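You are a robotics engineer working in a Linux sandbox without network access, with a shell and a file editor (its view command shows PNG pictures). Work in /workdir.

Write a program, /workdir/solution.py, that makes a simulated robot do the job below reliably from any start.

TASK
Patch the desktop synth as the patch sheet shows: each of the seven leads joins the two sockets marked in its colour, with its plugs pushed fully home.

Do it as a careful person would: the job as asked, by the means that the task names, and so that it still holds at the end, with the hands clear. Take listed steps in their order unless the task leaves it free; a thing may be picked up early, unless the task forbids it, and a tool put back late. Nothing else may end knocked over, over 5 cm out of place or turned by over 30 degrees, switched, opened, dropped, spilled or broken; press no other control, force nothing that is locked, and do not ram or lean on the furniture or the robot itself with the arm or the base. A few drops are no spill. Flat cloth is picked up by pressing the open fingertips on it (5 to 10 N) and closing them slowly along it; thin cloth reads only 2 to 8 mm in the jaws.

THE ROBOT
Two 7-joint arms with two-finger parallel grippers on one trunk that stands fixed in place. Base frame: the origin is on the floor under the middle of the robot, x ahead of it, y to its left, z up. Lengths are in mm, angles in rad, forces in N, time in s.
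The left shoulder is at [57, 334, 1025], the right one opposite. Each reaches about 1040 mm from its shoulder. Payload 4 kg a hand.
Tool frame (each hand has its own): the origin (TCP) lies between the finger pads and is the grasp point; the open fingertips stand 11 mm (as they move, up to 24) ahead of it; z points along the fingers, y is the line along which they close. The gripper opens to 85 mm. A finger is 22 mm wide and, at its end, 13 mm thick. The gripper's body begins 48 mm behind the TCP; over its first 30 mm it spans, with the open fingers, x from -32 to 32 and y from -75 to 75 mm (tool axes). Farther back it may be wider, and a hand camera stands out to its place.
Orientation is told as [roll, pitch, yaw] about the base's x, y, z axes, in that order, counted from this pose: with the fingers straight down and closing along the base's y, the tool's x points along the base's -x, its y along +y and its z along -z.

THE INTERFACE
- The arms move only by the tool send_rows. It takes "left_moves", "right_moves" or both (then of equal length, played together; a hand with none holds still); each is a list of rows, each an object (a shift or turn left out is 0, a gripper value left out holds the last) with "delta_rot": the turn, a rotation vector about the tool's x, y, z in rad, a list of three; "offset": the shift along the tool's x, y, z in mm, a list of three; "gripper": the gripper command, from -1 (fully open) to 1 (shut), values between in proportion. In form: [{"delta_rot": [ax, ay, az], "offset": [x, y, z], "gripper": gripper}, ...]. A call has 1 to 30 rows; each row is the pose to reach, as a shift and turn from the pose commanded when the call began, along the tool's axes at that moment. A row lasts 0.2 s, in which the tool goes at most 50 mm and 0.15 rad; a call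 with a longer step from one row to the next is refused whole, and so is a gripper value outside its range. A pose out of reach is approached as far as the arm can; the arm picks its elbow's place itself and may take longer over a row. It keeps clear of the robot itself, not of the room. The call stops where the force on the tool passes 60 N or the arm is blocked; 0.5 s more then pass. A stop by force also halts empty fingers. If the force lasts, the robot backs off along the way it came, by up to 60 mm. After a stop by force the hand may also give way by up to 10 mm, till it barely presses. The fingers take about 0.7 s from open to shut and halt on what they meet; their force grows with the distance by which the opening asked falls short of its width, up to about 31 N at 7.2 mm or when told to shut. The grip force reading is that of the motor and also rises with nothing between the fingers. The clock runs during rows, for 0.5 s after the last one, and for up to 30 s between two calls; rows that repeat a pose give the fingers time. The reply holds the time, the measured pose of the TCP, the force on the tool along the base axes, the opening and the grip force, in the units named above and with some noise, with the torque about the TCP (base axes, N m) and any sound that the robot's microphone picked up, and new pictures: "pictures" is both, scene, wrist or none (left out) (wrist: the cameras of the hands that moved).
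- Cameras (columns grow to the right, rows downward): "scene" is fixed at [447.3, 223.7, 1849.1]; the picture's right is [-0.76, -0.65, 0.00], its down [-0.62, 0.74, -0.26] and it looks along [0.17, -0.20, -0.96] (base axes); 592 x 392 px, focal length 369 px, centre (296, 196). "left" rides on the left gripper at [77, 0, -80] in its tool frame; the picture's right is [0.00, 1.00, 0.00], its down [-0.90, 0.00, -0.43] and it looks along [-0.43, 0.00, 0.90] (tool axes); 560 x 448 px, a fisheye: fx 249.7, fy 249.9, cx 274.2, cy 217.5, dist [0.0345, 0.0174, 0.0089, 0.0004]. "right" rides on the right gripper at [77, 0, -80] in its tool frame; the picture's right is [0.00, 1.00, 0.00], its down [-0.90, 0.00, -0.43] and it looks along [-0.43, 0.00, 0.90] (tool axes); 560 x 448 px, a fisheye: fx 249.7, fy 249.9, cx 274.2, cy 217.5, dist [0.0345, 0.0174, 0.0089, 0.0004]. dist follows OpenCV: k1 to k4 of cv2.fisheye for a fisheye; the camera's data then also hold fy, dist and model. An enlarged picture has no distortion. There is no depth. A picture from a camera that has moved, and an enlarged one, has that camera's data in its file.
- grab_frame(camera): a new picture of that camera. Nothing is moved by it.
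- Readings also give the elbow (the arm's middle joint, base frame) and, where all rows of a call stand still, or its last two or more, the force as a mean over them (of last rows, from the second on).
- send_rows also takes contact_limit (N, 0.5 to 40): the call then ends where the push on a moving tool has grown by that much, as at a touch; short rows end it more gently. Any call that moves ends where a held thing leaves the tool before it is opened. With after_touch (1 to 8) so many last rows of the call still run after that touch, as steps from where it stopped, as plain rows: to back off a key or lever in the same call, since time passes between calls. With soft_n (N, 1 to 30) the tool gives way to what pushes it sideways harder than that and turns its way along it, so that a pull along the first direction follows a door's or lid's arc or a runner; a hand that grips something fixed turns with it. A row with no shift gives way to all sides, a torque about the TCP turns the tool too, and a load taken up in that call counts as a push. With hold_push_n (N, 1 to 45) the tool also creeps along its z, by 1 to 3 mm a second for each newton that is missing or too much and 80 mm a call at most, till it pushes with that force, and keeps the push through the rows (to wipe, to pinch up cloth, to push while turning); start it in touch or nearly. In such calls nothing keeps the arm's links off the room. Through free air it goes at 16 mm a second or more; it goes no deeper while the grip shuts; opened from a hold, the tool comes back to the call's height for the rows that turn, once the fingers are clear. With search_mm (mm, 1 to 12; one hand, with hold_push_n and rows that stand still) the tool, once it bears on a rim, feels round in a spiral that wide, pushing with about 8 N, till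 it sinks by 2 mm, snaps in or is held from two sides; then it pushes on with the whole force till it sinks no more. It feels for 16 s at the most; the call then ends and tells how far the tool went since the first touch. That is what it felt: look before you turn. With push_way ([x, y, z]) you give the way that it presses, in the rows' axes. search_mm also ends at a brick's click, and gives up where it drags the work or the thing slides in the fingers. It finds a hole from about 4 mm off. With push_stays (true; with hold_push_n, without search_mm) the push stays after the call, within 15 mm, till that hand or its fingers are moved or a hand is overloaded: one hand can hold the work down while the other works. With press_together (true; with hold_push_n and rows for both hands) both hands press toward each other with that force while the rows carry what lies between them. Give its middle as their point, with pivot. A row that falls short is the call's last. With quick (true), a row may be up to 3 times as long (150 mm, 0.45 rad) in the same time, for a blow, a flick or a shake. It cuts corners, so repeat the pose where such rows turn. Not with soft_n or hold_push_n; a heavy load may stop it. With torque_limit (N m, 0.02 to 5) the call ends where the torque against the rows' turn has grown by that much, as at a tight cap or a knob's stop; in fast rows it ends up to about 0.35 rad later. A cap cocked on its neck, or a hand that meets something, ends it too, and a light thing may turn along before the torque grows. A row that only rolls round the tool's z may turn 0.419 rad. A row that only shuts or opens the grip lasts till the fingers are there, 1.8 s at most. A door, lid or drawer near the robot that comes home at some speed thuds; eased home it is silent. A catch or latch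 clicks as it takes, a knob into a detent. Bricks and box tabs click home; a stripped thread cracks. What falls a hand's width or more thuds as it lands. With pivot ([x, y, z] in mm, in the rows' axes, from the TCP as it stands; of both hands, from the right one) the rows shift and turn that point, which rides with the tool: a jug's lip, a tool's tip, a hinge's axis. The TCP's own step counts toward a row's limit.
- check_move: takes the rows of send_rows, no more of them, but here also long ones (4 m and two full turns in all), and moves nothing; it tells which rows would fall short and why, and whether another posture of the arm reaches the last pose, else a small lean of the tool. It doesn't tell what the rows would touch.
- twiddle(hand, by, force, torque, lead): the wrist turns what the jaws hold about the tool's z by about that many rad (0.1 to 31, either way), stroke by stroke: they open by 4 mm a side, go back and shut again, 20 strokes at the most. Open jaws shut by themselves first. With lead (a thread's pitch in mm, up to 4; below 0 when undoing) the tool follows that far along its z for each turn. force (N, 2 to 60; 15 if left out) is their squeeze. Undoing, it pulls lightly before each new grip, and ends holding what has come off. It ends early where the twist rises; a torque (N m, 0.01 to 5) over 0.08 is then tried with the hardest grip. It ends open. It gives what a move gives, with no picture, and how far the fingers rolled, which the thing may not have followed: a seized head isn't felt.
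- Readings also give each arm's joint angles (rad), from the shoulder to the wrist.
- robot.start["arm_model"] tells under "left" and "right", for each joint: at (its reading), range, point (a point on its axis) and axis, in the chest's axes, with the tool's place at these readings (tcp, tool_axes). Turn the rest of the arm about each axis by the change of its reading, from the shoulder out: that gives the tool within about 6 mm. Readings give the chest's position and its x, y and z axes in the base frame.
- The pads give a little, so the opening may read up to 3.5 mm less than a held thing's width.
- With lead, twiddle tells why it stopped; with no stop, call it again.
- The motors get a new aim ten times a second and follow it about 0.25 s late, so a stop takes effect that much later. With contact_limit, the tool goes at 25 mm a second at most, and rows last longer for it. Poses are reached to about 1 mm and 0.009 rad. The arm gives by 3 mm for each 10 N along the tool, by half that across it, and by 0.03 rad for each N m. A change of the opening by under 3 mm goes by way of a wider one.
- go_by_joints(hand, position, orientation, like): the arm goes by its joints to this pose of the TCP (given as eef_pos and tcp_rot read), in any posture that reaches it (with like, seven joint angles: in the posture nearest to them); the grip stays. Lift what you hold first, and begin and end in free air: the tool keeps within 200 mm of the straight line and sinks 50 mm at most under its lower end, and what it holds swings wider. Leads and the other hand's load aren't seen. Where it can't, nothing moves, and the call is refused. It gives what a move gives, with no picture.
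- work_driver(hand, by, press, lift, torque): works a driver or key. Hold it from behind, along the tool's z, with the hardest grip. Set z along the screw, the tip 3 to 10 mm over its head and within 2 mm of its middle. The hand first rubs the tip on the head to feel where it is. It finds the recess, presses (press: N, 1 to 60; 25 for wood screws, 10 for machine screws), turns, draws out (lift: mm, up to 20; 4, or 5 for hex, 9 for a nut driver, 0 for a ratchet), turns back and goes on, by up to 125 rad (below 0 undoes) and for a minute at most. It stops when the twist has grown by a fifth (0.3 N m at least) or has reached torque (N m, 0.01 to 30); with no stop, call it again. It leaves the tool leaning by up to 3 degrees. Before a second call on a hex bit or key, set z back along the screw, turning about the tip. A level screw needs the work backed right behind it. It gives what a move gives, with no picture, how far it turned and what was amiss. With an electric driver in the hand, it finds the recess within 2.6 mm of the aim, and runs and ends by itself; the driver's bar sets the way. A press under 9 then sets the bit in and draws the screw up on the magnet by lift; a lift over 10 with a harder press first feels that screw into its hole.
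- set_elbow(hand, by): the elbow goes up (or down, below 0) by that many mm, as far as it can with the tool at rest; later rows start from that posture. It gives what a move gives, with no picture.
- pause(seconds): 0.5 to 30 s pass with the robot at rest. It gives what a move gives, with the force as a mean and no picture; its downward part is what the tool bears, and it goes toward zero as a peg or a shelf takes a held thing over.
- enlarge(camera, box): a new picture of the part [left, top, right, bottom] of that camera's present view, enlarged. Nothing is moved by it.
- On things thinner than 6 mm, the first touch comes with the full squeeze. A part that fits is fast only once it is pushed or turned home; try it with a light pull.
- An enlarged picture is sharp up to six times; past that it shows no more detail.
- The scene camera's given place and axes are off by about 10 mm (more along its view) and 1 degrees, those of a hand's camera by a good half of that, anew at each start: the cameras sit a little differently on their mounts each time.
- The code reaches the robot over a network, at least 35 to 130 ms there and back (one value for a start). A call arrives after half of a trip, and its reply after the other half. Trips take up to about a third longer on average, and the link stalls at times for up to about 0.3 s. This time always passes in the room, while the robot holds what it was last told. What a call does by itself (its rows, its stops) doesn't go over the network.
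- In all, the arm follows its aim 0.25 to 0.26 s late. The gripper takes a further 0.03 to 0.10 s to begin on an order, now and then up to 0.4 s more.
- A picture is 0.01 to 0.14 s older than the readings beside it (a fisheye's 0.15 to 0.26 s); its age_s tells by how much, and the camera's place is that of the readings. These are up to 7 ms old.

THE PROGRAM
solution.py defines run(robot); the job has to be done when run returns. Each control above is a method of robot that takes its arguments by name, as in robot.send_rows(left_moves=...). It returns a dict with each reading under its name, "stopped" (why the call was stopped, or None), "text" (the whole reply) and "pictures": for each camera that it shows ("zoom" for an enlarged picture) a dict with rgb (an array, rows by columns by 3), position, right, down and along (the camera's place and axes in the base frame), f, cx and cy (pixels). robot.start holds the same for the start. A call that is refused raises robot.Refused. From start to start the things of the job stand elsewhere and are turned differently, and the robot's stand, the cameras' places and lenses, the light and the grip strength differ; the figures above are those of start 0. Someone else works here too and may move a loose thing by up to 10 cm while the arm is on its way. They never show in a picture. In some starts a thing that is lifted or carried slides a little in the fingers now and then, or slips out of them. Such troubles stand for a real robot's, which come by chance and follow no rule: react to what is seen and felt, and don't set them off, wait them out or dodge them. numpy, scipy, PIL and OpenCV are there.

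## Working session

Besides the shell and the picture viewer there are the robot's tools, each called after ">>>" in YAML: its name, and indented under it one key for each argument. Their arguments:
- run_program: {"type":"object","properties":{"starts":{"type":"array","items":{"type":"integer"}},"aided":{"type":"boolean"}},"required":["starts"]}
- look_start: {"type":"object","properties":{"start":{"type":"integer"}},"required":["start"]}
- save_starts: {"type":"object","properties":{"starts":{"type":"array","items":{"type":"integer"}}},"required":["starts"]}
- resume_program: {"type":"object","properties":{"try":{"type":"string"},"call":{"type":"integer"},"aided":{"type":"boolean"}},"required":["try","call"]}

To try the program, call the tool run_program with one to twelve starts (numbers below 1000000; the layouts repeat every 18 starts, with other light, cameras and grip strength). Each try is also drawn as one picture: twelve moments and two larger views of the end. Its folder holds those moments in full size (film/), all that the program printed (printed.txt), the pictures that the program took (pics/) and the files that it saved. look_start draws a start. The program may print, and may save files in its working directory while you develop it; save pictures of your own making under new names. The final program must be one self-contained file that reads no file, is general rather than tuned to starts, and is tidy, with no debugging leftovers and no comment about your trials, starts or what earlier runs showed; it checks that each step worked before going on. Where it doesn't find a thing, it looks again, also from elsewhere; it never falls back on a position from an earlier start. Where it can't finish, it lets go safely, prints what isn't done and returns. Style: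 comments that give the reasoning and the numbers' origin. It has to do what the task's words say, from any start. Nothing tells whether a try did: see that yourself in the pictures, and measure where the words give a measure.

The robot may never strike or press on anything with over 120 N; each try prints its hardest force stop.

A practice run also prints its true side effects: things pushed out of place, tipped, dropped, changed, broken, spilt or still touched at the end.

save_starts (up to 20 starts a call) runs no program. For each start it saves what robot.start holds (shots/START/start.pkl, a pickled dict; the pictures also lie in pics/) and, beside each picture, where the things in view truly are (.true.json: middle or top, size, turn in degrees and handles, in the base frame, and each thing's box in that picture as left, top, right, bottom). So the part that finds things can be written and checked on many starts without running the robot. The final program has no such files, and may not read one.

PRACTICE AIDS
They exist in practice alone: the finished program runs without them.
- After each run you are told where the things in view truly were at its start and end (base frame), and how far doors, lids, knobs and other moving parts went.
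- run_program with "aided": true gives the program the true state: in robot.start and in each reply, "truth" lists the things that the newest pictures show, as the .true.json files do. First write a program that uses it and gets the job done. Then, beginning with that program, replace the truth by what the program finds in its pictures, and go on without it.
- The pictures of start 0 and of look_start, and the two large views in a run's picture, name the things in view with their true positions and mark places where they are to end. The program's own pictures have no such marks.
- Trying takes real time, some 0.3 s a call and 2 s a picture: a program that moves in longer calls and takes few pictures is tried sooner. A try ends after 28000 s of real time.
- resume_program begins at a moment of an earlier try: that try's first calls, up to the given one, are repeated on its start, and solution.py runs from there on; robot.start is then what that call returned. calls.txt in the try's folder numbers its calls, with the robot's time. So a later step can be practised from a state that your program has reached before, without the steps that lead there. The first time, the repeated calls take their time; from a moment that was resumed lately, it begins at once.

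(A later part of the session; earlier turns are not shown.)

```bash
cd /workdir/dev; cat p1_base.py p2_arm.py p3_view.py
```

```text
import itertools

import cv2
import numpy as np
from scipy import ndimage
from scipy.optimize import least_squares
from scipy.spatial.transform import Rotation

HANDS = ("left", "right")
OTHER = {"left": "right", "right": "left"}
SIDE = {"left": 1.0, "right": -1.0}
UP = np.array([0.0, 0.0, 1.0])
TOOL_ZERO = np.diag([-1.0, 1.0, -1.0])     # tool axes at roll = pitch = yaw = 0

# Sizes of the things, in mm, measured in close-up pictures.
PITCH, ROW_GAP = 40.0, 46.0                # grid of the sockets
PANEL_HEIGHT = 55.0                        # socket rings above the desk
SYNTH_BOX = (-55.0, 112.0, 182.0, 0.0)     # front, back, half width and top, from the grid's middle
SHEET_BOX = (118.0, 400.0, 260.0, 280.0)   # the space behind the synth in which the sheet stands
DESK_GUESS = 740.0                         # desk height; only a seed, the panel is measured


class Trouble(Exception):
    """A step did not work; the message says what was seen or felt."""


# --------------------------------------------------------------------------- geometry

def unit(v):
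    v = np.asarray(v, float)
    return v / (np.linalg.norm(v, axis=-1, keepdims=True) + 1e-12)


def turn(rotvec):
    return Rotation.from_rotvec(np.asarray(rotvec, float)).as_matrix()


def rotvec(R):
    return Rotation.from_matrix(R).as_rotvec()


def level(angle):
    """Horizontal unit vector with this heading."""
    return np.array([np.cos(angle), np.sin(angle), 0.0])


def tool_axes(lean, heading, roll=0.0):
    """Fingers leaning from straight down toward `heading` (degrees), camera on the near side."""
    lean, heading, roll = np.radians([lean, heading, roll])
    return turn(heading * UP) @ turn([0, -lean, 0]) @ TOOL_ZERO @ turn(roll * UP)


def swing(a, b):
    """Smallest rotation that takes direction a to direction b."""
    axis = np.cross(a, b)
    return turn(unit(axis) * np.arctan2(np.linalg.norm(axis), np.dot(a, b)))


def corners(centre, *half):
    return np.asarray(centre, float) + np.array(list(itertools.product((-1, 1), repeat=3))) * half


def socket_grid(pose, scale=1.0):
    """The 16 sockets for a synth pose (x, y, z, yaw): 1 to 8 (back row), then A to H."""
    local = [[(0.5 - row) * ROW_GAP, (3.5 - col) * PITCH, 0.0] for row in (0, 1) for col in range(8)]
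    return scale * np.array(local) @ turn(pose[3] * UP).T + pose[:3]


# --------------------------------------------------------------------------- arm model

# Balls (x, y, z, radius; tool frame) that cover the hand behind the fingertips:
# knuckles, gripper body, cameras and wrist.
HAND_BALLS = np.array([
    [0, 30, -20, 18], [0, -30, -20, 18], [0, 46, -55, 22], [0, -46, -55, 22],
    [0, 0, -78, 38], [0, 0, -118, 44], [0, 0, -160, 46], [0, 0, -205, 46], [0, 0, -255, 48],
    [77, 0, -88, 24], [56, 26, -150, 24], [56, -26, -150, 24]], float)
ARM_RADII = np.array([62.0, 50, 48, 48, 50, 66, 52, 52, 52])     # wrist ... elbow ... upper arm
RADII = np.r_[HAND_BALLS[:, 3], ARM_RADII]


def about(axis, angles):
    """Rotation matrices about a coordinate axis."""
    i, j = (axis + 1) % 3, (axis + 2) % 3
    R = np.tile(np.eye(3), (len(angles), 1, 1))
    R[:, i, i] = R[:, j, j] = np.cos(angles)
    R[:, j, i], R[:, i, j] = np.sin(angles), -np.sin(angles)
    return R


def zyz(R):
    return (np.arctan2(R[..., 1, 2], R[..., 0, 2]), np.arccos(np.clip(R[..., 2, 2], -1, 1)),
            np.arctan2(R[..., 2, 1], -R[..., 2, 0]))


class Arm:
    """The arm as a ball-hinge-ball chain. That is within 20 mm of the real one, which is
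    enough to choose a posture and to keep the links off the room."""

    def __init__(self, model, chest):
        points, axes = np.array(model["point"]), unit(model["axis"])
        R, upright = np.eye(3), []
        for axis, reading in zip(axes, model["at"]):     # undo the readings: the arm stands upright
            upright.append(R @ axis)
            R = R @ turn(-reading * axis)
        self.signs = np.sign([a[2 - i % 2] for i, a in enumerate(upright)])
        self.mount = Rotation.from_matrix(R @ np.array(model["tool_axes"]).T).as_matrix()
        self.limits = np.array(model["range"])
        self.shoulder = points[1] + chest
        self.upper = np.linalg.norm(points[3] - points[1])
        self.fore = np.linalg.norm(points[5] - points[3])
        self.hand = np.linalg.norm(model["tcp"] - points[5])

    def forward(self, q):
        """Elbow, wrist, TCP and tool axes for rows of joint angles."""
        t = (np.atleast_2d(q) * self.signs).T
        R = about(2, t[0]) @ about(1, t[1]) @ about(2, t[2])
        elbow = self.shoulder + self.upper * R[..., 2]
        R = R @ about(1, t[3])
        wrist = elbow + self.fore * R[..., 2]
        R = R @ about(2, t[4]) @ about(1, t[5]) @ about(2, t[6])
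        return elbow, wrist, wrist + self.hand * R[..., 2], R @ self.mount

    def balls(self, q):
        elbow, wrist, p, R = self.forward(q)
        links = [wrist + (elbow - wrist) * k for k in np.linspace(0, 1, 6)]
        links += [elbow + (self.shoulder - elbow) * k for k in (0.2, 0.4, 0.6)]
        hand = p[:, None] + HAND_BALLS[:, :3] @ R.transpose(0, 2, 1)
        return np.concatenate([hand, np.stack(links, 1)], 1)

    def postures(self, p, R):
        """Joint angles that reach a pose, one row for each swivel of the raised elbow."""
        reach = p - self.hand * R[:, 2] - self.shoulder
        d = np.linalg.norm(reach)
        if not 300 < d < self.upper + self.fore - 6:
            return np.zeros((0, 7))
        n = reach / d
        ahead = (d * d + self.upper ** 2 - self.fore ** 2) / (2 * d)
        high = unit(UP - n * n[2])
        swivel = np.radians(np.arange(-80, 81, 5.0))[:, None]
        out = np.cos(swivel) * high + np.sin(swivel) * np.cross(n, high)
        upper = unit(ahead * n + np.sqrt(self.upper ** 2 - ahead ** 2) * out)
        fore = unit(reach - self.upper * upper)
        hinge = unit(np.cross(upper, fore))
        first = np.stack([np.cross(hinge, upper), hinge, upper], -1)
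        bend = np.arccos(np.clip(np.sum(upper * fore, 1), -1, 1))
        rest = (first @ about(1, bend)).transpose(0, 2, 1) @ R @ self.mount.T
        q = np.column_stack([*zyz(first), bend, *zyz(rest)]) * self.signs
        flipped = q * [1, 1, 1, 1, 1, -1, 1] - np.pi * np.sign(q) * [0, 0, 0, 0, 1, 0, 1]
        q = np.concatenate([q, flipped])                 # the wrist can be bent either way
        return q[self.slack(q).min(1) > 0.1]

    def track(self, q, p, R):
        """The postures on a straight move to a pose, for rows of starting postures. The robot
        spends the least joint motion on such a move, so its elbow drifts."""
        _, _, p0, R0 = self.forward(q)
        shift, spin = p - p0, rotvec(R @ R0.transpose(0, 2, 1))
        count = int(3 + np.linalg.norm(shift[0]) / 15 + np.linalg.norm(spin[0]) / 0.1)
        nudges, path = np.vstack([np.zeros(7), 1e-4 * np.eye(7)]), []
        for k in np.arange(1, count + 1) / count:
            _, _, ps, Rs = self.forward((q[:, None] + nudges).reshape(-1, 7))
            E = np.repeat(turn(k * spin) @ R0, 8, 0) @ Rs.transpose(0, 2, 1)
            miss = np.hstack([(np.repeat(p0 + k * shift, 8, 0) - ps) / 1000,
                              (E - E.transpose(0, 2, 1))[:, [2, 0, 1], [1, 2, 0]] / 2]).reshape(-1, 8, 6)
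            J = (miss[:, :1] - miss[:, 1:]) / 1e-4
            q = q + (J @ np.linalg.solve(J.transpose(0, 2, 1) @ J + 1e-5 * np.eye(6), miss[:, 0, :, None]))[..., 0]
            path.append(q)

    def slack(self, q):
        return np.minimum(q - self.limits[:, 0], self.limits[:, 1] - q)

    def strain(self, q):
        """Grows near joint ends, near stretched or lined-up joints and with a twisted upper arm."""
        slack = self.slack(q)
        return (np.sum(2 * np.maximum(0, 0.5 - slack) ** 2 + 30 * np.maximum(0, 0.1 - slack), 1)
                + 3 * np.maximum(0, 0.55 - abs(q[:, 5])) ** 2 + 6 * np.maximum(0, 0.45 - abs(q[:, 1])) ** 2
                + 0.08 * q[:, 2] ** 2 + 0.03 * q[:, 4] ** 2)


class Room:
    """What the arms have to keep clear of. The first values are cautious stand-ins that
    the survey replaces."""

    def __init__(self):
        self.desk = DESK_GUESS
        self.front = 480.0                 # x of the desk's near edge
        self.walls = [-440.0, 900.0]       # y of the desk's right and left end
        self.synth = None                  # x, y, z, yaw of the socket grid

    def to_synth(self, P):
        return (P - self.synth[:3]) @ turn(self.synth[3] * UP)

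    def box_distance(self, P, box):
        front, back, half, top = box
        x, y, z = np.moveaxis(self.to_synth(P), -1, 0)
        gaps = np.stack([np.maximum(front - x, x - back), abs(y) - half, z - top])
        return np.linalg.norm(np.maximum(gaps, 0), axis=0) + np.minimum(gaps.max(0), 0)

    def distance(self, P):
        x, y, z = np.moveaxis(P, -1, 0)
        gaps = [np.hypot(np.maximum(self.front - x, 0), np.maximum(z - self.desk, 0)),
                y - self.walls[0], self.walls[1] - y]
        if self.synth is not None:
            gaps += [self.box_distance(P, SYNTH_BOX), self.box_distance(P, SHEET_BOX)]
        return np.min(gaps, axis=0)


# --------------------------------------------------------------------------- pictures

# A hand camera's nominal place and axes (columns: right, down, along) in the tool frame.
CAMERA_AT = np.array([77.0, 0.0, -80.0])
CAMERA_AXES = np.array([[0, -0.9024, -0.4309], [1, 0, 0], [0, -0.4309, 0.9024]])


class Mount:
    """What has been learnt about one camera: how it really sits, and its colour cast."""

    def __init__(self):
        self.error = np.zeros(6)           # shift (mm) and turn (1/100 rad) in the camera's axes
        self.cast = np.zeros(2)            # what a grey thing reads in `chroma`


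class View:
    """One picture with its camera; pixel middles are at whole numbers."""

    def __init__(self, data, mount):
        self.rgb, self.mount, self.colours = data["rgb"], mount, {}
        self.given_at = np.asarray(data["position"], float)
        self.given_axes = Rotation.from_matrix(
            np.column_stack([data["right"], data["down"], data["along"]])).as_matrix()
        self.f = np.array([data["f"], data.get("fy", data["f"])])
        self.centre = np.array([data["cx"], data["cy"]]) - 0.5
        self.dist = data.get("dist")
        self.update()

    def update(self):
        self.at = self.given_at + self.given_axes @ self.mount.error[:3]
        self.axes = self.given_axes @ turn(self.mount.error[3:] / 100)

    def tool_pose(self):
        R = self.given_axes @ Rotation.from_matrix(CAMERA_AXES).as_matrix().T
        return self.given_at - R @ CAMERA_AT, R

    def project(self, P):
        d = (np.asarray(P, float) - self.at) @ self.axes
        if self.dist is None:
            return self.centre + self.f * d[..., :2] / np.maximum(d[..., 2:], 1e-3)
        angle = np.arctan2(np.hypot(d[..., :1], d[..., 1:2]), d[..., 2:])
        bent = angle * (1 + sum(k * angle ** (2 * i + 2) for i, k in enumerate(self.dist)))
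        return self.centre + self.f * bent * unit(d[..., :2])

    def rays(self, uv):
        """Lines of sight of an enlarged (undistorted) picture."""
        xy = (np.asarray(uv, float) - self.centre) / self.f
        return unit(np.concatenate([xy, np.ones_like(xy[..., :1])], -1)) @ self.axes.T

    def on_level(self, uv, z):
        d = self.rays(uv)
        return self.at + d * (z - self.at[2]) / d[..., 2:]

    def sees(self, P, border=2):
        uv = self.project(P)
        return np.all((uv > border) & (uv < np.array(self.rgb.shape[1::-1]) - 1 - border), -1)

    def sample(self, image, P):
        """Values of `image` (laid out like the picture) at a 2-D array of points."""
        uv = np.clip(self.project(P), -10, 1e4).astype(np.float32)
        return cv2.remap(image, uv[..., 0], uv[..., 1], cv2.INTER_LINEAR)

    def log_grey(self):
        return np.log(self.rgb.astype(np.float32).mean(-1) + 12)


def level_grid(x0, x1, y0, y1, z, step):
    x, y = np.meshgrid(np.arange(x0, x1, step), np.arange(y0, y1, step), indexing="ij")
    return np.stack([x, y, np.full_like(x, z, dtype=float)], -1)


def camera_pose(target, distance, R, above=0.0):
    """TCP from which the camera has `target` that far away, `above` rad over its axis."""
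    sight = R @ CAMERA_AXES @ [0, -np.sin(above), np.cos(above)]
    return np.asarray(target, float) - distance * sight - R @ CAMERA_AT


# --------------------------------------------------------------------------- the sockets

def find_sockets(view, z, region):
    """Best match of the 2 x 8 grid of bright rings: (score from 0 to 1, the 16 places)."""
    points = level_grid(*region, z, 1.0)
    grey = view.sample(view.log_grey(), points)
    radius = np.hypot(*np.mgrid[-11:12, -11:12])
    ring = np.clip(np.minimum(radius - 3.2, 8.6 - radius), 0, 1).astype(np.float32)
    match = cv2.matchTemplate(np.pad(grey, 11, mode="edge"), ring, cv2.TM_CCOEFF_NORMED)
    match = np.clip(np.nan_to_num(match), 0, 1) ** 2 * view.sees(points, 8)
    match = cv2.GaussianBlur(cv2.dilate(match, np.ones((3, 3))), (0, 0), 1.0)
    (rows, cols), pad = match.shape, 180
    padded, best = np.pad(match, pad), (-1.0, None)
    for yaw in np.radians(np.arange(-25, 26)):
        for scale in np.arange(0.92, 1.09, 0.02):      # an uncalibrated camera misjudges the height
            steps = np.round(socket_grid(np.array([0, 0, 0, yaw]), scale)[:, :2]).astype(int) + pad
            total = sum(padded[a:a + rows:2, b:b + cols:2] for a, b in steps) / 16
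            if total.max() > best[0]:
                i, j = np.unravel_index(total.argmax(), total.shape)
                best = (total.max(), socket_grid(np.r_[points[2 * i, 2 * j], yaw], scale))
    return best


def ring_pixel(view, grey, guess):
    """Middle of the socket ring near `guess`, from its outer edge; None if it is hidden."""
    angles = np.arange(40) * np.pi / 20
    spokes = np.column_stack([np.cos(angles), np.sin(angles), np.zeros(40)])
    terms = np.column_stack([spokes[:, :2], np.ones(40)])
    middle = np.array(guess, float)
    for near, far in ((5, 12), (6, 10.5), (6.5, 10)):
        radii = np.arange(near, far, 0.125)
        points = middle + spokes[:, None] * radii[:, None]
        if not view.sees(points).all():
            return None
        fall = -ndimage.gaussian_filter1d(view.sample(grey, points), 4, order=1, mode="nearest")
        peak = fall.argmax(1)
        weight = np.clip(fall.max(1) / 0.02, 0, 1) * (peak > 0) * (peak < len(radii) - 1)
        if (weight > 0.5).sum() < 26:
            return None
        w = weight
        for _ in range(4):
            fit = np.linalg.lstsq(terms * w[:, None], radii[peak] * w, rcond=None)[0]
            miss = radii[peak] - terms @ fit
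            w = weight / np.hypot(1, miss / 0.3)
        middle[:2] += fit[:2]
    return view.project(middle) if np.median(abs(miss)) < 0.3 and 7.3 < fit[2] < 8.9 else None


def ring_pixels(view, guesses):
    grey = view.log_grey()
    found = {i: ring_pixel(view, grey, guess) for i, guess in enumerate(guesses)}
    return {i: uv for i, uv in found.items() if uv is not None}


def adjust(sightings, synth, mounts):
    """Fit the synth's pose and the cameras' mounting errors to all sightings of rings."""
    # Priors: a mount is off by some 6 mm and 0.01 rad; a ring is measured to 0.3 mm, but the
    # rings of one picture share the error of the arm's pose, so they count for less.
    prior = np.tile([0.12, 0.12, 0.12, 0.7, 0.7, 0.7], len(mounts))

    def misses(x):
        for k, mount in enumerate(mounts):
            mount.error = x[4 + 6 * k:10 + 6 * k].copy()
        grid, out = socket_grid(x[:4]), [x[4:] * prior]
        for view, rings in sightings:
            view.update()
            seen = view.on_level(list(rings.values()), x[2])
            out.append((seen - grid[list(rings)])[:, :2].ravel())
        return np.concatenate(out)

    start = np.concatenate([synth] + [mount.error for mount in mounts])
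    x = least_squares(misses, start, loss="soft_l1", f_scale=0.6).x
    return x[:4], np.sqrt(np.mean(misses(x)[len(prior):] ** 2))
```

```bash
cd /workdir/dev; cat p4_plug.py p4b_sheet.py
```

```text
# --------------------------------------------------------------------------- colours

# Each colour as a line from pale (with a highlight on it) to deep, in log(R/G), log(G/B).
# The desk's wood is the reference that takes a camera's colour cast out.
WOOD = np.array([0.22, 0.26])
TINTS = {"red": ((0.55, 0.03), (1.4, 0.0)), "yellow": ((0.12, 0.70), (0.2, 2.2)),
         "white": ((0.02, 0.02), (-0.04, -0.08)), "green": ((-0.42, 0.34), (-1.2, 0.75)),
         "blue": ((-0.16, -0.38), (-0.7, -0.9)), "orange": ((0.47, 0.56), (0.68, 1.25)),
         "purple": ((0.25, -0.45), (0.65, -1.15)), "wood": ((0.17, 0.20), (0.30, 0.35))}
COLOURS = [name for name in TINTS if name != "wood"]


def chroma(rgb):
    logs = np.log(np.asarray(rgb, np.float32) + 6)
    return logs[..., :2] - logs[..., 1:]


def colour_cast(view, desk_points):
    tint = chroma(view.sample(view.rgb, desk_points))[view.sees(desk_points)]
    return np.median(tint[tint.min(1) > 0.08], axis=0) - WOOD


def tint_gaps(tint):
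    """Distance from each entry of TINTS, stacked along a new first axis."""
    gaps = []
    for pale, deep in np.float32(list(TINTS.values())):
        line = deep - pale
        share = np.clip((tint - pale) @ line / (line @ line), 0, 1)
        gaps.append(np.linalg.norm(tint - pale - share[..., None] * line, axis=-1))
    return np.array(gaps)


def colour_map(view, colour):
    """For each pixel, from 0 to 1: how surely it has this colour."""
    if not view.colours:
        smooth = cv2.GaussianBlur(view.rgb.astype(np.float32), (0, 0), 1.0)
        gaps = tint_gaps(chroma(smooth) - view.mount.cast.astype(np.float32))
        weights = np.exp((gaps.min(0) - gaps) / 0.04)
        view.colours = dict(zip(TINTS, weights / weights.sum(0)))
        # White is a grey that is brighter than the wood around it.
        grey = np.log(smooth.mean(-1) + 12)
        wood = view.colours["wood"] + 1e-4
        around = cv2.blur(grey * wood, (151, 151)) / cv2.blur(wood, (151, 151))
        view.colours["grey"] = view.colours["white"]
        view.colours["white"] = view.colours["grey"] * np.clip((grey - around + 0.2) / 0.3, 0, 1)
    return view.colours[colour]


# --------------------------------------------------------------------------- plugs

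# A plug along its axis, from the shoulder that meets the socket: the pin's tip, and where the
# metal collar, the barrel and the conical strain relief end.
TIP, COLLAR, BARREL, RELIEF = 30.0, -4.0, -36.0, -46.0
MIDDLE = (COLLAR + BARREL) / 2
PIN_RADIUS, BARREL_RADIUS = 3.1, 7.0


class Plug:
    def __init__(self, at, way, score=0.0):
        self.at, self.way, self.score = np.array(at, float), unit(way), score

    def point(self, s):
        return self.at + np.multiply.outer(s, self.way)

    def box(self, margin):
        return np.concatenate([corners(self.point(s), margin, margin, margin) for s in (TIP, RELIEF)])

    def moved(self, R, shift=0.0):
        return Plug(R @ self.at + shift, R @ self.way, self.score)

    def pointed(self, way):
        """The plug turned to this direction about the middle of its barrel."""
        return Plug(self.point(MIDDLE) - MIDDLE * unit(way), way, self.score)


def across(eye, at, way):
    """Unit vectors square to a plug: sideways in the picture, and toward the camera."""
    side = unit(np.cross(way, eye - at))
    return side, np.cross(side, way)


def plug_pattern(colour):
    """Sample points (along, sideways, toward the camera) with weights: the barrel and the start
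    of the cable have the colour; what lies beside them and ahead of the barrel has not."""
    rows = []
    for along, sideways, radius, weight in (
            (np.arange(-34, -5, 4.0), (-5.2, -2, 2, 5.2), BARREL_RADIUS, 0.8),
            ((-40, -44, -49, -54), (-1, 1), 2.5, 0.2),
            (np.arange(-34, -5, 4.0), (-9.5, 9.5), 0, -0.7),
            ((-43, -47, -51), (-6.5, 6.5), 0, -0.35),
            ((4, 8, 12, 18), (-6, 6), 0, -0.35),
            ((36, 39, 42) if colour == "white" else (-2, 8, 12), (-1.5, 1.5), 7 if colour != "white" else 0, -0.3)):
        cells = list(itertools.product(along, sideways))
        rows += [(s, t, np.sqrt(max(radius ** 2 - t * t, 0)) if s < 0 else 0, weight / len(cells))
                 for s, t in cells]
    return np.array(rows)[:, :3], np.array(rows)[:, 3]


def pattern_scores(view, colour, middles, ways):
    """How well plugs with these barrel middles and directions match, up to 1."""
    local, weights = plug_pattern(colour)
    local = local - [MIDDLE, 0, 0]
    axes = np.stack([ways, *across(view.at, middles, ways)], 1)
    return view.sample(colour_map(view, colour), middles[:, None] + local @ axes) @ weights


def find_plugs(view, colour, origin, normal, ways, allowed=None, depths=(0.0,)):
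    """Plugs of one colour, best first. Their barrels are looked for in the plane through `origin`
    (or `depths` off it), pointing one of the `ways`; `allowed` tells which places may hold one."""
    share = colour_map(view, colour)
    scale = view.f[0] / np.linalg.norm(origin - view.at)           # pixels to the mm
    thick = ndimage.distance_transform_edt(cv2.GaussianBlur(share, (0, 0), 0.8 * scale) > 0.45)
    rows, cols = np.nonzero(thick[::2, ::2] > 2.0 * scale)
    thick, rays = thick[2 * rows, 2 * cols], view.rays(2 * np.column_stack([cols, rows]))
    reach = (origin - view.at) @ normal / (rays @ normal)
    places, thick = view.at + rays * reach[:, None], thick * reach / view.f[0]
    keep = (reach > 0) & (thick > 3.4) & (thick < 13)             # wider than a cable, no broad thing
    if allowed is not None:
        keep &= allowed(places)
    places, thick, plugs = places[keep], thick[keep], []
    first, second = np.linalg.svd([normal])[2][1:]
    for _ in range(60):
        if not len(places):
            break
        seed = places[abs(thick - BARREL_RADIUS).argmin()]
        far = np.linalg.norm(places - seed, axis=1) > 11
        places, thick = places[far], thick[far]
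        middle, options = seed, np.array(ways)
        for step, shifts in ((4.0, depths), (1.6, (0.0,)), (0.7, (0.0,))):
            middles = np.array([middle + step * (a * first + b * second) + c * unit(middle - view.at)
                                for a in range(-2, 3) for b in range(-2, 3) for c in shifts])
            scores = pattern_scores(view, colour, np.repeat(middles, len(options), 0),
                                    np.tile(options, (len(middles), 1)))
            i, j = divmod(scores.argmax(), len(options))
            middle, way = middles[i], options[j]
            options = np.array([turn(k * step * 0.015 * normal) @ way for k in range(-2, 3)])
            if scores.max() < 0.2:
                break
        plugs.append(Plug(middle - way * MIDDLE, way, scores.max()))
    best = []
    for plug in sorted(plugs, key=lambda plug: -plug.score):
        barrel = view.project(plug.point([-32, -20, -8]))[:, None]
        if plug.score > 0.35 and all(np.linalg.norm(barrel - view.project(
                other.point(np.arange(RELIEF, 0, 4))), axis=-1).min() > 8 * scale for other in best):
            best.append(plug)
    return best


def white_way_round(view, plug):
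    """A bright pin looks like a white cable, but it ends while the cable goes on."""
    middle = plug.point(BARREL / 2)
    spokes = turn(np.radians(np.arange(-45, 46, 1.5))[:, None] * UP) @ plug.way
    reach = np.array([[38], [43], [48]])[..., None] * spokes - BARREL / 2 * plug.way
    ahead, behind = (view.sample(colour_map(view, "white"), middle + sign * reach - 3 * UP).max(1).mean()
                     for sign in (1, -1))
    return Plug(plug.point(BARREL), -plug.way, plug.score) if ahead > behind + 0.25 else plug


def plug_edges(eye, at, way):
    """A plug's edges as seen from `eye`: rows of points, and the direction across each edge."""
    side, toward = across(eye, at, way)
    sight, gap = unit(eye - at), (eye - at) @ toward
    steps, points, normals = np.linspace(0, 1, 7)[:, None], [], []
    for a, b, radius in ((-34, -27, BARREL_RADIUS), (-25, -18, BARREL_RADIUS), (-14, -11, BARREL_RADIUS),
                         (-10, -8, BARREL_RADIUS), (-7, -5, BARREL_RADIUS), (7, 16, PIN_RADIUS),
                         (17, 26, PIN_RADIUS), (-45, -41, 3.25 + 0.55 * steps)):
        lean = np.mean(radius) / gap
        for sign in (-1, 1):
            rim = radius * (sign * np.sqrt(1 - lean ** 2) * side + lean * toward)
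            points.append(at + (a + (b - a) * steps) * way + rim)
            normals.append(sign * side)
    along = unit(way - sight * (sight @ way))
    # The barrel's end is told by its outline beside the relief: the far rim if seen from behind.
    rear = np.sign((eye - at) @ way - BARREL) * toward
    for s, radius, depth, angles in (
            (COLLAR, BARREL_RADIUS, toward, (steps - 0.5) * 1.4),
            (BARREL, BARREL_RADIUS, rear, np.sign(steps - 0.45) * 0.8 + (steps - 0.5) * 0.3),
            (TIP - PIN_RADIUS, PIN_RADIUS, along, (steps - 0.5) * 1.4)):
        points.append(at + s * way + radius * (np.sin(angles) * side + np.cos(angles) * depth))
        normals.append(along)
    return np.array(points), np.array(normals)


def behind_fingers(eye, pose, points):
    """Which points the closed fingers of a hand at `pose` hide or shade, seen from `eye`."""
    p, R = pose
    eye, rays = (eye - p) @ R, (points - eye) @ R + 1e-9
    hidden = False
    for finger in ([[-12, 6.3, -60], [12, 21, 24]], [[-12, -21, -60], [12, -6.3, 24]]):
        shares = np.sort([(corner - eye) / rays for corner in finger], axis=0)
        hidden = hidden | (shares[0].max(-1) < np.minimum(shares[1].min(-1), 1))
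    return hidden


def soften(misses):
    return np.sign(misses) * np.sqrt(np.log1p(misses ** 2))


def fit_plug(view, guess, prior, hidden=None):
    """Refine a plug's pose on its edges. `prior(at, way)` gives further misses, each divided by its
    spread; `hidden(points)` tells what cannot be seen. The score is the share of the edges that fit."""
    first, second = np.linalg.svd([guess.way])[2][1:]
    image = view.rgb.astype(np.float32)

    def pose(x):
        return guess.at + x[:3], unit(guess.way + (x[3] * first + x[4] * second) / 30)

    def edge_misses(x):
        uv = view.project(plug_edges(view.at, *pose(x))[0]).mean(1)
        return np.sum(uv * direction, 1) - wanted

    x = np.zeros(5)
    for reach in (2.2, 1.2, 0.7, 0.5):
        offsets = np.arange(-2 * reach - 0.6, 2 * reach + 0.61, 0.1)
        points, normals = plug_edges(view.at, *pose(x))
        strips = points[:, :, None] + offsets[:, None] * normals[:, None, None]
        profile = view.sample(image, strips.reshape(-1, len(offsets), 3)).reshape(strips.shape).mean(1)
        slope = np.linalg.norm(ndimage.gaussian_filter1d(profile, 2.0, axis=1, order=1, mode="nearest"), axis=-1)
        peak = np.clip((slope * np.exp(-0.5 * (offsets / reach) ** 2)).argmax(1), 3, len(offsets) - 4)
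        near = peak[:, None] + np.arange(-3, 4)
        power = np.take_along_axis(slope, near, 1)
        share = power - power.min(1, keepdims=True) + 1e-6
        middle = view.project(points).mean(1)
        step = view.project(points + normals[:, None]).mean(1) - middle
        direction = step / np.sum(step ** 2, 1, keepdims=True)             # pixels to mm across the edge
        wanted = np.sum(middle * direction, 1) + np.sum(offsets[near] * share, 1) / share.sum(1)
        shown = view.sees(points).all(1) & (True if hidden is None else hidden(points).mean(1) < 0.2)
        weight = np.clip(power.max(1) / 4, 0, 1) * shown
        wide = max(1.5, 5 * reach - 2)     # an edge that is far off is another thing's and counts little
        x = least_squares(lambda x: np.r_[prior(*pose(x)), wide * soften(weight * edge_misses(x) / 0.1 / wide)], x).x
    plug = Plug(*pose(x), np.sum(np.sqrt(weight) * (abs(edge_misses(x)) < 0.24)) / max(shown.sum(), 7))
    plug.misses, plug.weights = edge_misses(x), weight  # log
    return plug


# --------------------------------------------------------------------------- the patch sheet

# Middles of the 16 discs on the sheet's grey diagram, as shares of its width and height.
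DISCS = np.array([[0.0725 + 0.1221 * col, 0.305 + 0.39 * row] for row in (0, 1) for col in range(8)])


def outline_corners(outline):
    """Corners of a rounded four-sided outline, from lines fitted to its sides; None for other shapes."""
    quad = cv2.boxPoints(cv2.minAreaRect(outline))
    for _ in range(5):
        sides = np.roll(quad, -1, 0) - quad
        along = np.einsum("nki,ki->nk", outline[:, None] - quad, sides) / np.sum(sides ** 2, 1)
        gaps = abs(np.einsum("nki,ki->nk", outline[:, None] - quad, unit(sides)[:, ::-1] * [1, -1]))
        lines = []
        for k in range(4):
            points = outline[(gaps.argmin(1) == k) & (abs(along[:, k] - 0.5) < 0.4)]
            if len(points) < 20:
                return None
            dx, dy, x, y = cv2.fitLine(points, cv2.DIST_L1, 0, 0.01, 0.01).ravel()
            lines.append([dy, -dx, dx * y - dy * x])
        meets = np.cross(np.roll(lines, 1, 0), lines)
        quad = meets[:, :2] / meets[:, 2:]
    return quad if np.percentile(gaps.min(1), 80) < 2 else None


def read_discs(view, quad):
    """{colour: its two sockets} from the diagram with these corners, or None if that makes no patch."""
    sight = view.rays(quad)
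    left = np.argsort(-sight[:, 1] / sight[:, 0]).reshape(2, 2)
    order = [sorted(pair, key=lambda k: -sight[k, 2] / sight[k, 0]) for pair in left]
    square = np.float32([[0, 0], [0, 1], [1, 0], [1, 1]])
    homography = cv2.getPerspectiveTransform(square, np.float32(quad[np.ravel(order)]))
    spots = np.array([[a * 0.007, b * 0.018] for a in (-1, 0, 1) for b in (-1, 0, 1)])
    uv = cv2.perspectiveTransform(np.float32(DISCS[:, None] + spots), homography)
    shares = np.array([cv2.remap(colour_map(view, c), uv, None, cv2.INTER_LINEAR).mean(1) for c in COLOURS])
    patch = {c: np.nonzero(share > 0.5)[0].tolist() for c, share in zip(COLOURS, shares)}
    # An unused socket has a black middle; the white lead's discs are brighter than the field beside them.
    grey, field = (cv2.remap(view.log_grey(), places, None, cv2.INTER_LINEAR) for places in (
        uv, cv2.perspectiveTransform(np.float32(DISCS[:, None] + spots + [0.05, 0]), homography)))
    plain = np.delete(shares, COLOURS.index("white"), 0).max(0) < 0.5
    patch["white"] = np.nonzero(plain & (np.median(grey, 1) > np.median(field) + 0.1))[0].tolist()
    return patch if all(len(pair) == 2 for pair in patch.values()) else None


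def read_sheet(view):
    """The diagram is the darker field with the coloured discs, framed by white paper."""
    grey = cv2.GaussianBlur(view.log_grey(), (0, 0), 0.7)
    coloured = sum(colour_map(view, c) for c in COLOURS if c != "white") > 0.5
    for limit in np.arange(np.percentile(grey, 25), grey.max(), 0.04):
        dark = cv2.morphologyEx(np.uint8((grey < limit) | coloured), cv2.MORPH_OPEN, np.ones((5, 5)))
        labels, count = ndimage.label(dark)
        for label in np.nonzero(np.bincount(labels[coloured], minlength=count + 1)[1:] > 400)[0] + 1:
            outline = max(cv2.findContours(np.uint8(labels == label), cv2.RETR_EXTERNAL,
                                           cv2.CHAIN_APPROX_NONE)[0], key=len)
            quad = outline_corners(np.float32(outline[:, 0]))
            patch = None if quad is None else read_discs(view, quad)
            if patch:
                return patch
    return None
```

```bash
cd /workdir/dev; cat p5_move.py p6_survey.py
```

```text
# --------------------------------------------------------------------------- moving

UNFIT = 100.0


def grip_command(opening):
    return float(np.clip(1 - 2 * opening / 85.0, -1, 1))


class Body:
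    """The robot's two arms and cameras, addressed by poses in the base frame."""

    def __init__(self, robot):
        self.robot = robot
        self.state = dict(robot.start)
        chest = np.array(robot.start["chest position"])
        self.arms = {h: Arm(robot.start["arm_model"][h], chest) for h in HANDS}
        self.mounts = {h: Mount() for h in HANDS}
        self.lenses = {h: robot.start["pictures"][h] for h in HANDS}
        self.poses = {}
        self.room = Room()
        self.note(robot.start)

    def note(self, reply):
        self.state.update(reply)
        for h in HANDS:
            if h + "_eef_pos" in reply:
                R = Rotation.from_euler("xyz", reply[h + "_tcp_rot"]).as_matrix() @ TOOL_ZERO
                self.poses[h] = np.array(reply[h + "_eef_pos"], float), R
        return reply

    def joints(self, h):
        return np.array(self.state[h + "_joint angles"])

    def opening(self, h):
        return self.state[h + "_width"]

    def force(self, h):
        return np.array(self.state[h + "_wrist_force"])

    def wait(self, seconds):
        self.note(self.robot.pause(seconds=seconds))

    # ---- pictures

    def frame(self, h):
        return View(self.robot.grab_frame(camera=h)["pictures"][h], self.mounts[h])

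    def look(self, h, points):
        """An enlarged picture from this hand that covers the points."""
        p, R = self.poses[h]
        axes = R @ CAMERA_AXES
        lens = dict(self.lenses[h], position=p + R @ CAMERA_AT,
                    right=axes[:, 0], down=axes[:, 1], along=axes[:, 2])
        uv, size = View(lens, self.mounts[h]).project(points), np.array(lens["rgb"].shape[1::-1])
        low = np.clip(uv.min(0) - 3, 0, size - 40)
        high = np.clip(uv.max(0) + 3, low + 40, size)
        reply = self.robot.enlarge(camera=h, box=[int(k) for k in (*low, *high)])
        view = View(reply["pictures"]["zoom"], self.mounts[h])
        self.poses[h] = view.tool_pose()   # later and finer than the reading after the move
        return view

    # ---- postures

    def clearance(self, h, q, other=None, hand_gap=0):
        """For rows of joint angles: the least gap to the room and to the other arm."""
        balls = self.arms[h].balls(q)
        other = self.joints(OTHER[h]) if other is None else other
        gaps = self.room.distance(balls) - RADII
        gaps[:, :len(HAND_BALLS)] -= hand_gap
        gaps = gaps.min(1)
        if len(other):
            others = self.arms[OTHER[h]].balls(other)[0]
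            apart = np.linalg.norm(balls[:, :, None] - others, axis=-1) - RADII[:, None] - RADII
            gaps = np.minimum(gaps, apart.min((1, 2)) - 15)
        return gaps

    def burden(self, h, q, other=None, hand_gap=0):
        """How bad rows of joint angles are: strained, near the room or the other arm, or in them."""
        gap = self.clearance(h, q, other, hand_gap)
        links = self.arms[h].balls(q)[:, len(HAND_BALLS) + 1:]
        arm_gap = (self.room.distance(links) - ARM_RADII[1:]).min(1)
        return (self.arms[h].strain(q) + np.maximum(0, 1 - gap / 30) ** 2
                + 2 * np.maximum(0, 1 - arm_gap / 80) ** 2 + UNFIT * (gap < 0))

    def posture(self, h, p, R, near=None, other=None, stay=0.03, any_roll=False):
        """(cost, joint angles) of the best posture for a pose; the cost is UNFIT or more if none is clear.
        `other`: the other arm's joints to keep clear of; () leaves that arm out."""
        q = self.arms[h].postures(np.asarray(p, float), R)
        # With the camera toward the robot the wrist is rolled half a turn, one way or the other. Each
        # hand keeps to the way that lets it turn inward, so that it never unwinds with a lead in it.
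        q = q[(q[:, 4] + q[:, 6] < 1) | any_roll]
        if not len(q):
            return 2 * UNFIT, None
        near = self.joints(h) if near is None else near
        cost = self.burden(h, q, other) + stay * np.sum((q - near) ** 2, 1)
        return cost.min(), q[cost.argmin()]

    def heading(self, h, p, inward):
        """A heading (degrees) that many degrees inward of the line from the shoulder to p."""
        reach = np.asarray(p) - self.arms[h].shoulder
        return np.degrees(np.arctan2(reach[1], reach[0])) - SIDE[h] * inward

    def path_gap(self, h, a, b):
        """Clearance on the way between two postures, not counting what the ends lack already."""
        q = a + np.linspace(0, 1, 25)[:, None] * (b - a)
        gap = self.clearance(h, q)
        tcp = self.arms[h].forward(q)[2]
        line = tcp[0] + np.linspace(0, 1, 25)[:, None] * (tcp[-1] - tcp[0])
        stray = np.linalg.norm(tcp - line, axis=1).max() - 150
        sag = min(tcp[0, 2], tcp[-1, 2]) - 30 - tcp[:, 2].min()
        return min(gap.min() - min(gap[0] - 3, gap[-1] - 3, 15), -stray, -sag)

    def by_joints(self, h, p, R, q):
        angles = Rotation.from_matrix(R @ TOOL_ZERO).as_euler("xyz")
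        try:
            reply = self.robot.go_by_joints(hand=h, position=p.tolist(), orientation=angles.tolist(),
                                            like=q.tolist())
        except self.robot.Refused as refusal:
            raise Trouble(f"the {h} hand cannot go to {p.round()}: {refusal}")
        if self.note(reply)["stopped"]:
            raise Trouble(reply["stopped"])

    def jump(self, h, p, R, q=None):
        """Go through free air by the joints, by way of a higher pose if the direct way is not clear."""
        p, now = np.asarray(p, float), self.joints(h)
        if q is None:
            cost, q = self.posture(h, p, R)
            if cost >= UNFIT:
                raise Trouble(f"the {h} hand has no clear posture at {p.round()}")
        if self.path_gap(h, now, q) < 0:
            ways = []
            _, _, _, (halfway,) = self.arms[h].forward((now + q) / 2)
            middle = (self.poses[h][0] + p) / 2
            for shift in itertools.product((0, -80, -160), (0, -80, 80), (0, 60, 140)):
                for axes in (halfway, R, self.poses[h][1]):
                    cost, via = self.posture(h, middle + shift, axes, (now + q) / 2, stay=0.3, any_roll=True)
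                    if cost < UNFIT and min(self.path_gap(h, now, via), self.path_gap(h, via, q)) >= 0:
                        ways.append((abs(via - now).max() + abs(q - via).max() + cost, len(ways),
                                     (middle + shift, axes, via)))
            if not ways:
                raise Trouble(f"the {h} hand finds no clear way to {p.round()}")
            self.by_joints(h, *min(ways)[2])
        self.by_joints(h, p, R, q)

    def swivel_for(self, h, p, R):
        """Before a straight move, set the elbow so that it cannot drift into trouble on the way."""
        arm, now = self.arms[h], self.joints(h)
        here = arm.postures(*self.poses[h])
        here = np.vstack([now, here[abs(here - now).max(1) < 1.6]])
        paths = arm.track(here, p, R)
        costs = self.burden(h, paths.reshape(-1, 7), ()).reshape(paths.shape[:2])
        costs = costs.max(0) + costs[-1] + self.burden(h, here) + 0.15 * np.sum((here - now) ** 2, 1)
        log('   swivel', h, round(costs[0], 1), round(costs.min(), 1)) if costs[0] > 2 else 0
        for k in np.argsort(costs)[:4]:
            if costs[k] > costs[0] - 1.0:
                break
            between = arm.forward(np.linspace(now, here[k], 9))[2]
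            if np.linalg.norm(between - np.linspace(between[0], between[-1], 9), axis=1).max() < 18:
                self.by_joints(h, *self.poses[h], here[k])
                return costs[k]
        return costs[0]

    # ---- straight moves

    def glide(self, goals, speed=120.0, opening=None, **options):
        """Move hands in straight lines to {hand: (p, R)}, easing in and out so that a hanging
        plug swings little. `speed` is the mean speed in mm/s. Returns the last reply."""
        starts, spans, seconds = {}, {}, 0.2
        for h, (p, R) in goals.items():
            starts[h] = p0, R0 = self.poses[h]
            spans[h] = np.asarray(p, float) - p0, rotvec(R @ R0.T)
            seconds = max(seconds, np.linalg.norm(spans[h][0]) / min(speed, 150),
                          np.linalg.norm(spans[h][1]) / 0.45)
        count = int(np.ceil(seconds / 0.2))
        shares = (1 - np.cos(np.pi * np.arange(1, count + 1) / count)) / 2
        for chunk in np.array_split(shares, int(np.ceil(count / 30))):
            moves = {}
            for h, (shift, spin) in spans.items():
                (p0, R0), (p, R) = starts[h], self.poses[h]
                moves[h + "_moves"] = [{"offset": ((p0 + k * shift - p) @ R).tolist(),
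                                        "delta_rot": rotvec(R.T @ turn(k * spin) @ R0).tolist()}
                                       for k in chunk]
                if opening is not None:
                    for row in moves[h + "_moves"]:
                        row["gripper"] = grip_command(opening)
            reply = self.note(self.robot.send_rows(**moves, **options))
            if reply["stopped"]:
                break
        return reply

    def travel(self, goals, **options):
        """A longer straight move through free air, which has to arrive."""
        for h, (p, R) in goals.items():
            self.swivel_for(h, np.asarray(p, float), R)
        stopped = self.glide(goals, **options)["stopped"]
        if stopped:
            raise Trouble(stopped)
        for h, (p, R) in goals.items():
            if np.linalg.norm(self.poses[h][0] - p) > 20:
                raise Trouble(f"the {h} hand fell short of {np.round(p)}")

    def shift(self, h, p, R=None, **options):
        return self.glide({h: (p, self.poses[h][1] if R is None else R)}, **options)

    def place(self, h, p, R=None, within=1.0, **options):
        """A short move that is repeated till it is exact: the first one may end 2 mm off."""
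        for _ in range(3):
            stopped = self.shift(h, p, R, **options)["stopped"]
            if stopped:
                raise Trouble(stopped)
            if np.linalg.norm(self.poses[h][0] - p) < within:
                break

    def grip(self, h, opening):
        self.note(self.robot.send_rows(**{h + "_moves": [{"gripper": grip_command(opening)}]}))
        return self.opening(h)

    def open_wide(self, h):
        if self.opening(h) < 80:
            self.grip(h, 85)


# --------------------------------------------------------------------------- the survey

LEVEL_WAYS = [level(angle) for angle in np.radians(np.arange(0, 360, 10))]


class Survey(Body):
    """Finds the synth, the wall, the sheet and the leads, and calibrates the hand cameras on the sockets."""

    def rest(self, h):
        """Out of the other hand's way, high over the desk's edge."""
        y = 0.0 if self.room.synth is None else self.room.synth[1]
        p = np.array([480, max(y / 2 + SIDE[h] * 270, self.room.walls[0] + 190), 1060])
        if np.linalg.norm(self.poses[h][0] - p) > 60:
            self.jump(h, p, tool_axes(20, self.heading(h, p, 30)))

    def sockets(self):
        return socket_grid(self.room.synth)

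    def view_from(self, h, target, distance, leans, inward, above=0.15, rolls=(0,)):
        """Bring the camera to the easiest of several places from which it sees `target`."""
        options = []
        for rank, (lean, turned, roll) in enumerate(itertools.product(leans, inward, rolls)):
            R = tool_axes(lean, self.heading(h, target, turned), roll * SIDE[h])
            p = camera_pose(target, distance, R, above)
            cost, q = self.posture(h, p, R)
            options.append((cost + 0.05 * rank, rank, p, R, q))
        for cost, _, p, R, q in sorted(options)[:3]:
            if cost < UNFIT:
                try:
                    self.jump(h, p, R, q)
                    return True
                except Trouble:
                    continue
        return False

    def find_synth(self):
        """Look along the desk until the grid of sockets is in view."""
        z = self.room.desk + PANEL_HEIGHT
        for h, y, distance in (("right", -60, 400), ("left", 60, 400), ("right", -250, 360), ("left", 300, 360)):
            self.rest(OTHER[h])
            if self.view_from(h, [705, y, z], distance, (15, 25), (15, 25), above=0.3):
                view = self.look(h, corners([705, y, z], 70, 290, 0))
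                score, grid = find_sockets(view, z, (560, 900, y - 400, y + 400))
                rings = ring_pixels(view, grid)
                if score > 0.45 and len(rings) >= 13:
                    across = grid[0] - grid[7]
                    self.room.synth = np.r_[grid.mean(0), np.arctan2(-across[0], across[1])]
                    self.sightings = [(view, rings)]
                    return h
        raise Trouble("the synth was not found")

    def sight_sockets(self, h):
        """Add one picture of the sockets to the calibration."""
        synth = self.room.synth
        view = self.look(h, corners(synth[:3], 45, 175, 0))
        # The uncalibrated camera is off by less than half a pitch; search only that near.
        x, y = synth[:2]
        _, grid = find_sockets(view, synth[2], (x - 60, x + 60, y - 190, y + 190))
        grid -= np.round((grid.mean(0)[1] - y) / PITCH) * (grid[0] - grid[1])
        rings = ring_pixels(view, grid)
        if len(rings) < 10:
            return False
        self.sightings.append((view, rings))
        self.room.synth, self.misfit = adjust(self.sightings, synth, list(self.mounts.values()))
        return True

    def calibrate(self, h):
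        """Views that differ in lean, heading and roll separate the mount's error from the synth's place."""
        self.rest(OTHER[h])
        seen = 0
        for distance, leans, inward, rolls in (
                (290, (10, 20, 28), (18, 28), (0,)),
                (270, (25, 35), (0, 20), (70, 50)),
                (250, (35, 25), (55, 45), (0,)),
                (230, (38, 30), (20, 30), (0,))):
            if self.view_from(h, self.room.synth[:3], distance, leans, inward, above=0.3, rolls=rolls):
                seen += self.sight_sockets(h)
                if seen == 1:
                    desk = level_grid(540, 900, -400, 600, self.room.desk, 5.0)
                    self.mounts[h].cast = colour_cast(self.frame(h), desk)
        if seen < 2:
            raise Trouble(f"the {h} camera could not be calibrated")
        self.room.desk = self.room.synth[2] - PANEL_HEIGHT

    def find_patch(self):
        """Read the sheet; a finger may hide part of it, so other places are tried too."""
        x, y, z = self.room.synth[:3]
        for h, lean, shift, distance in (("right", 38, 0, 470), ("left", 38, 0, 470), ("right", 50, -70, 450),
                                         ("left", 50, 70, 450), ("right", 30, 70, 500), ("left", 30, -70, 500)):
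            middle = np.array([x + 230, y + shift, z + 100])
            self.rest(OTHER[h])
            if self.view_from(h, middle, distance, (lean, lean + 8), (0, 15), above=0.25):
                patch = read_sheet(self.look(h, corners(middle, 30, 270, 120)))
                if patch:
                    return patch
        raise Trouble("the patch sheet could not be read")

    def find_wall(self, view):
        """The desk ends at a wall on the right: where its wood ends."""
        ys = np.arange(self.room.synth[1] - 200, -900, -4.0)
        points = np.stack(np.broadcast_arrays(np.arange(560, 760, 10.0)[:, None], ys, self.room.desk), -1)
        plain = view.sample(colour_map(view, "grey"), points) + ~view.sees(points)
        ends = np.nonzero(ndimage.minimum_filter1d(plain.mean(0), 9, origin=-4) > 0.6)[0]
        self.room.walls[0] = min(self.room.walls[0], ys[ends[0]] + 5 if len(ends) else ys[-1])
        log('  wall', ys[ends[0]] if len(ends) else None)

    def on_desk(self, places):
        x, y, _ = places.T
        return ((x > self.room.front) & (y > self.room.walls[0] - 10)
                & (self.room.box_distance(places, SYNTH_BOX) > 0) & (self.room.box_distance(places, SHEET_BOX) > -40))

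    def plugs_on_desk(self, view, colour):
        origin = view.on_level(view.centre, self.room.desk + BARREL_RADIUS)
        found = find_plugs(view, colour, origin, UP, LEVEL_WAYS, self.on_desk)
        found = [plug for plug in found if plug.score > 0.68][:2]
        if colour == "white":
            found = [white_way_round(view, plug) for plug in found]
        return [plug for plug in found if view.sees(plug.point([TIP + 8, RELIEF - 25])).all()]

    def scan(self, h, x, y, colours):
        """Look down on a part of the desk and note the plugs that lie there."""
        middle = np.array([x, y, self.room.desk])
        self.rest(OTHER[h])
        if not self.view_from(h, middle, 400, (5, 15), (20, 30, 45), above=0.2):
            return
        if h == "right":
            self.find_wall(self.frame(h))
        view = self.look(h, corners(middle, 170, 190, 0))
        for colour in colours:
            plugs = self.plugs_on_desk(view, colour)
            log('  scan', colour, [(P3(p.at), P3(p.way[:2]), round(float(p.score), 2)) for p in plugs]) if plugs else 0
            if sum(plug.score for plug in plugs) > sum(plug.score for plug in self.lying.get(colour, [])):
                self.lying[colour] = plugs

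    def survey(self):
        first = self.find_synth()
        self.calibrate(first)
        self.calibrate(OTHER[first])
        self.patch = self.find_patch()
        self.lying = {}
        y = self.room.synth[1]
        self.scan("right", 640, max(y - 130, -240), COLOURS)      # from here the wall is seen too
        self.scan("right", 670, max(y - 350, self.room.walls[0] + 190), COLOURS)
        self.scan("left", 640, y + 130, COLOURS)
        self.scan("left", 670, y + 380, COLOURS)
```

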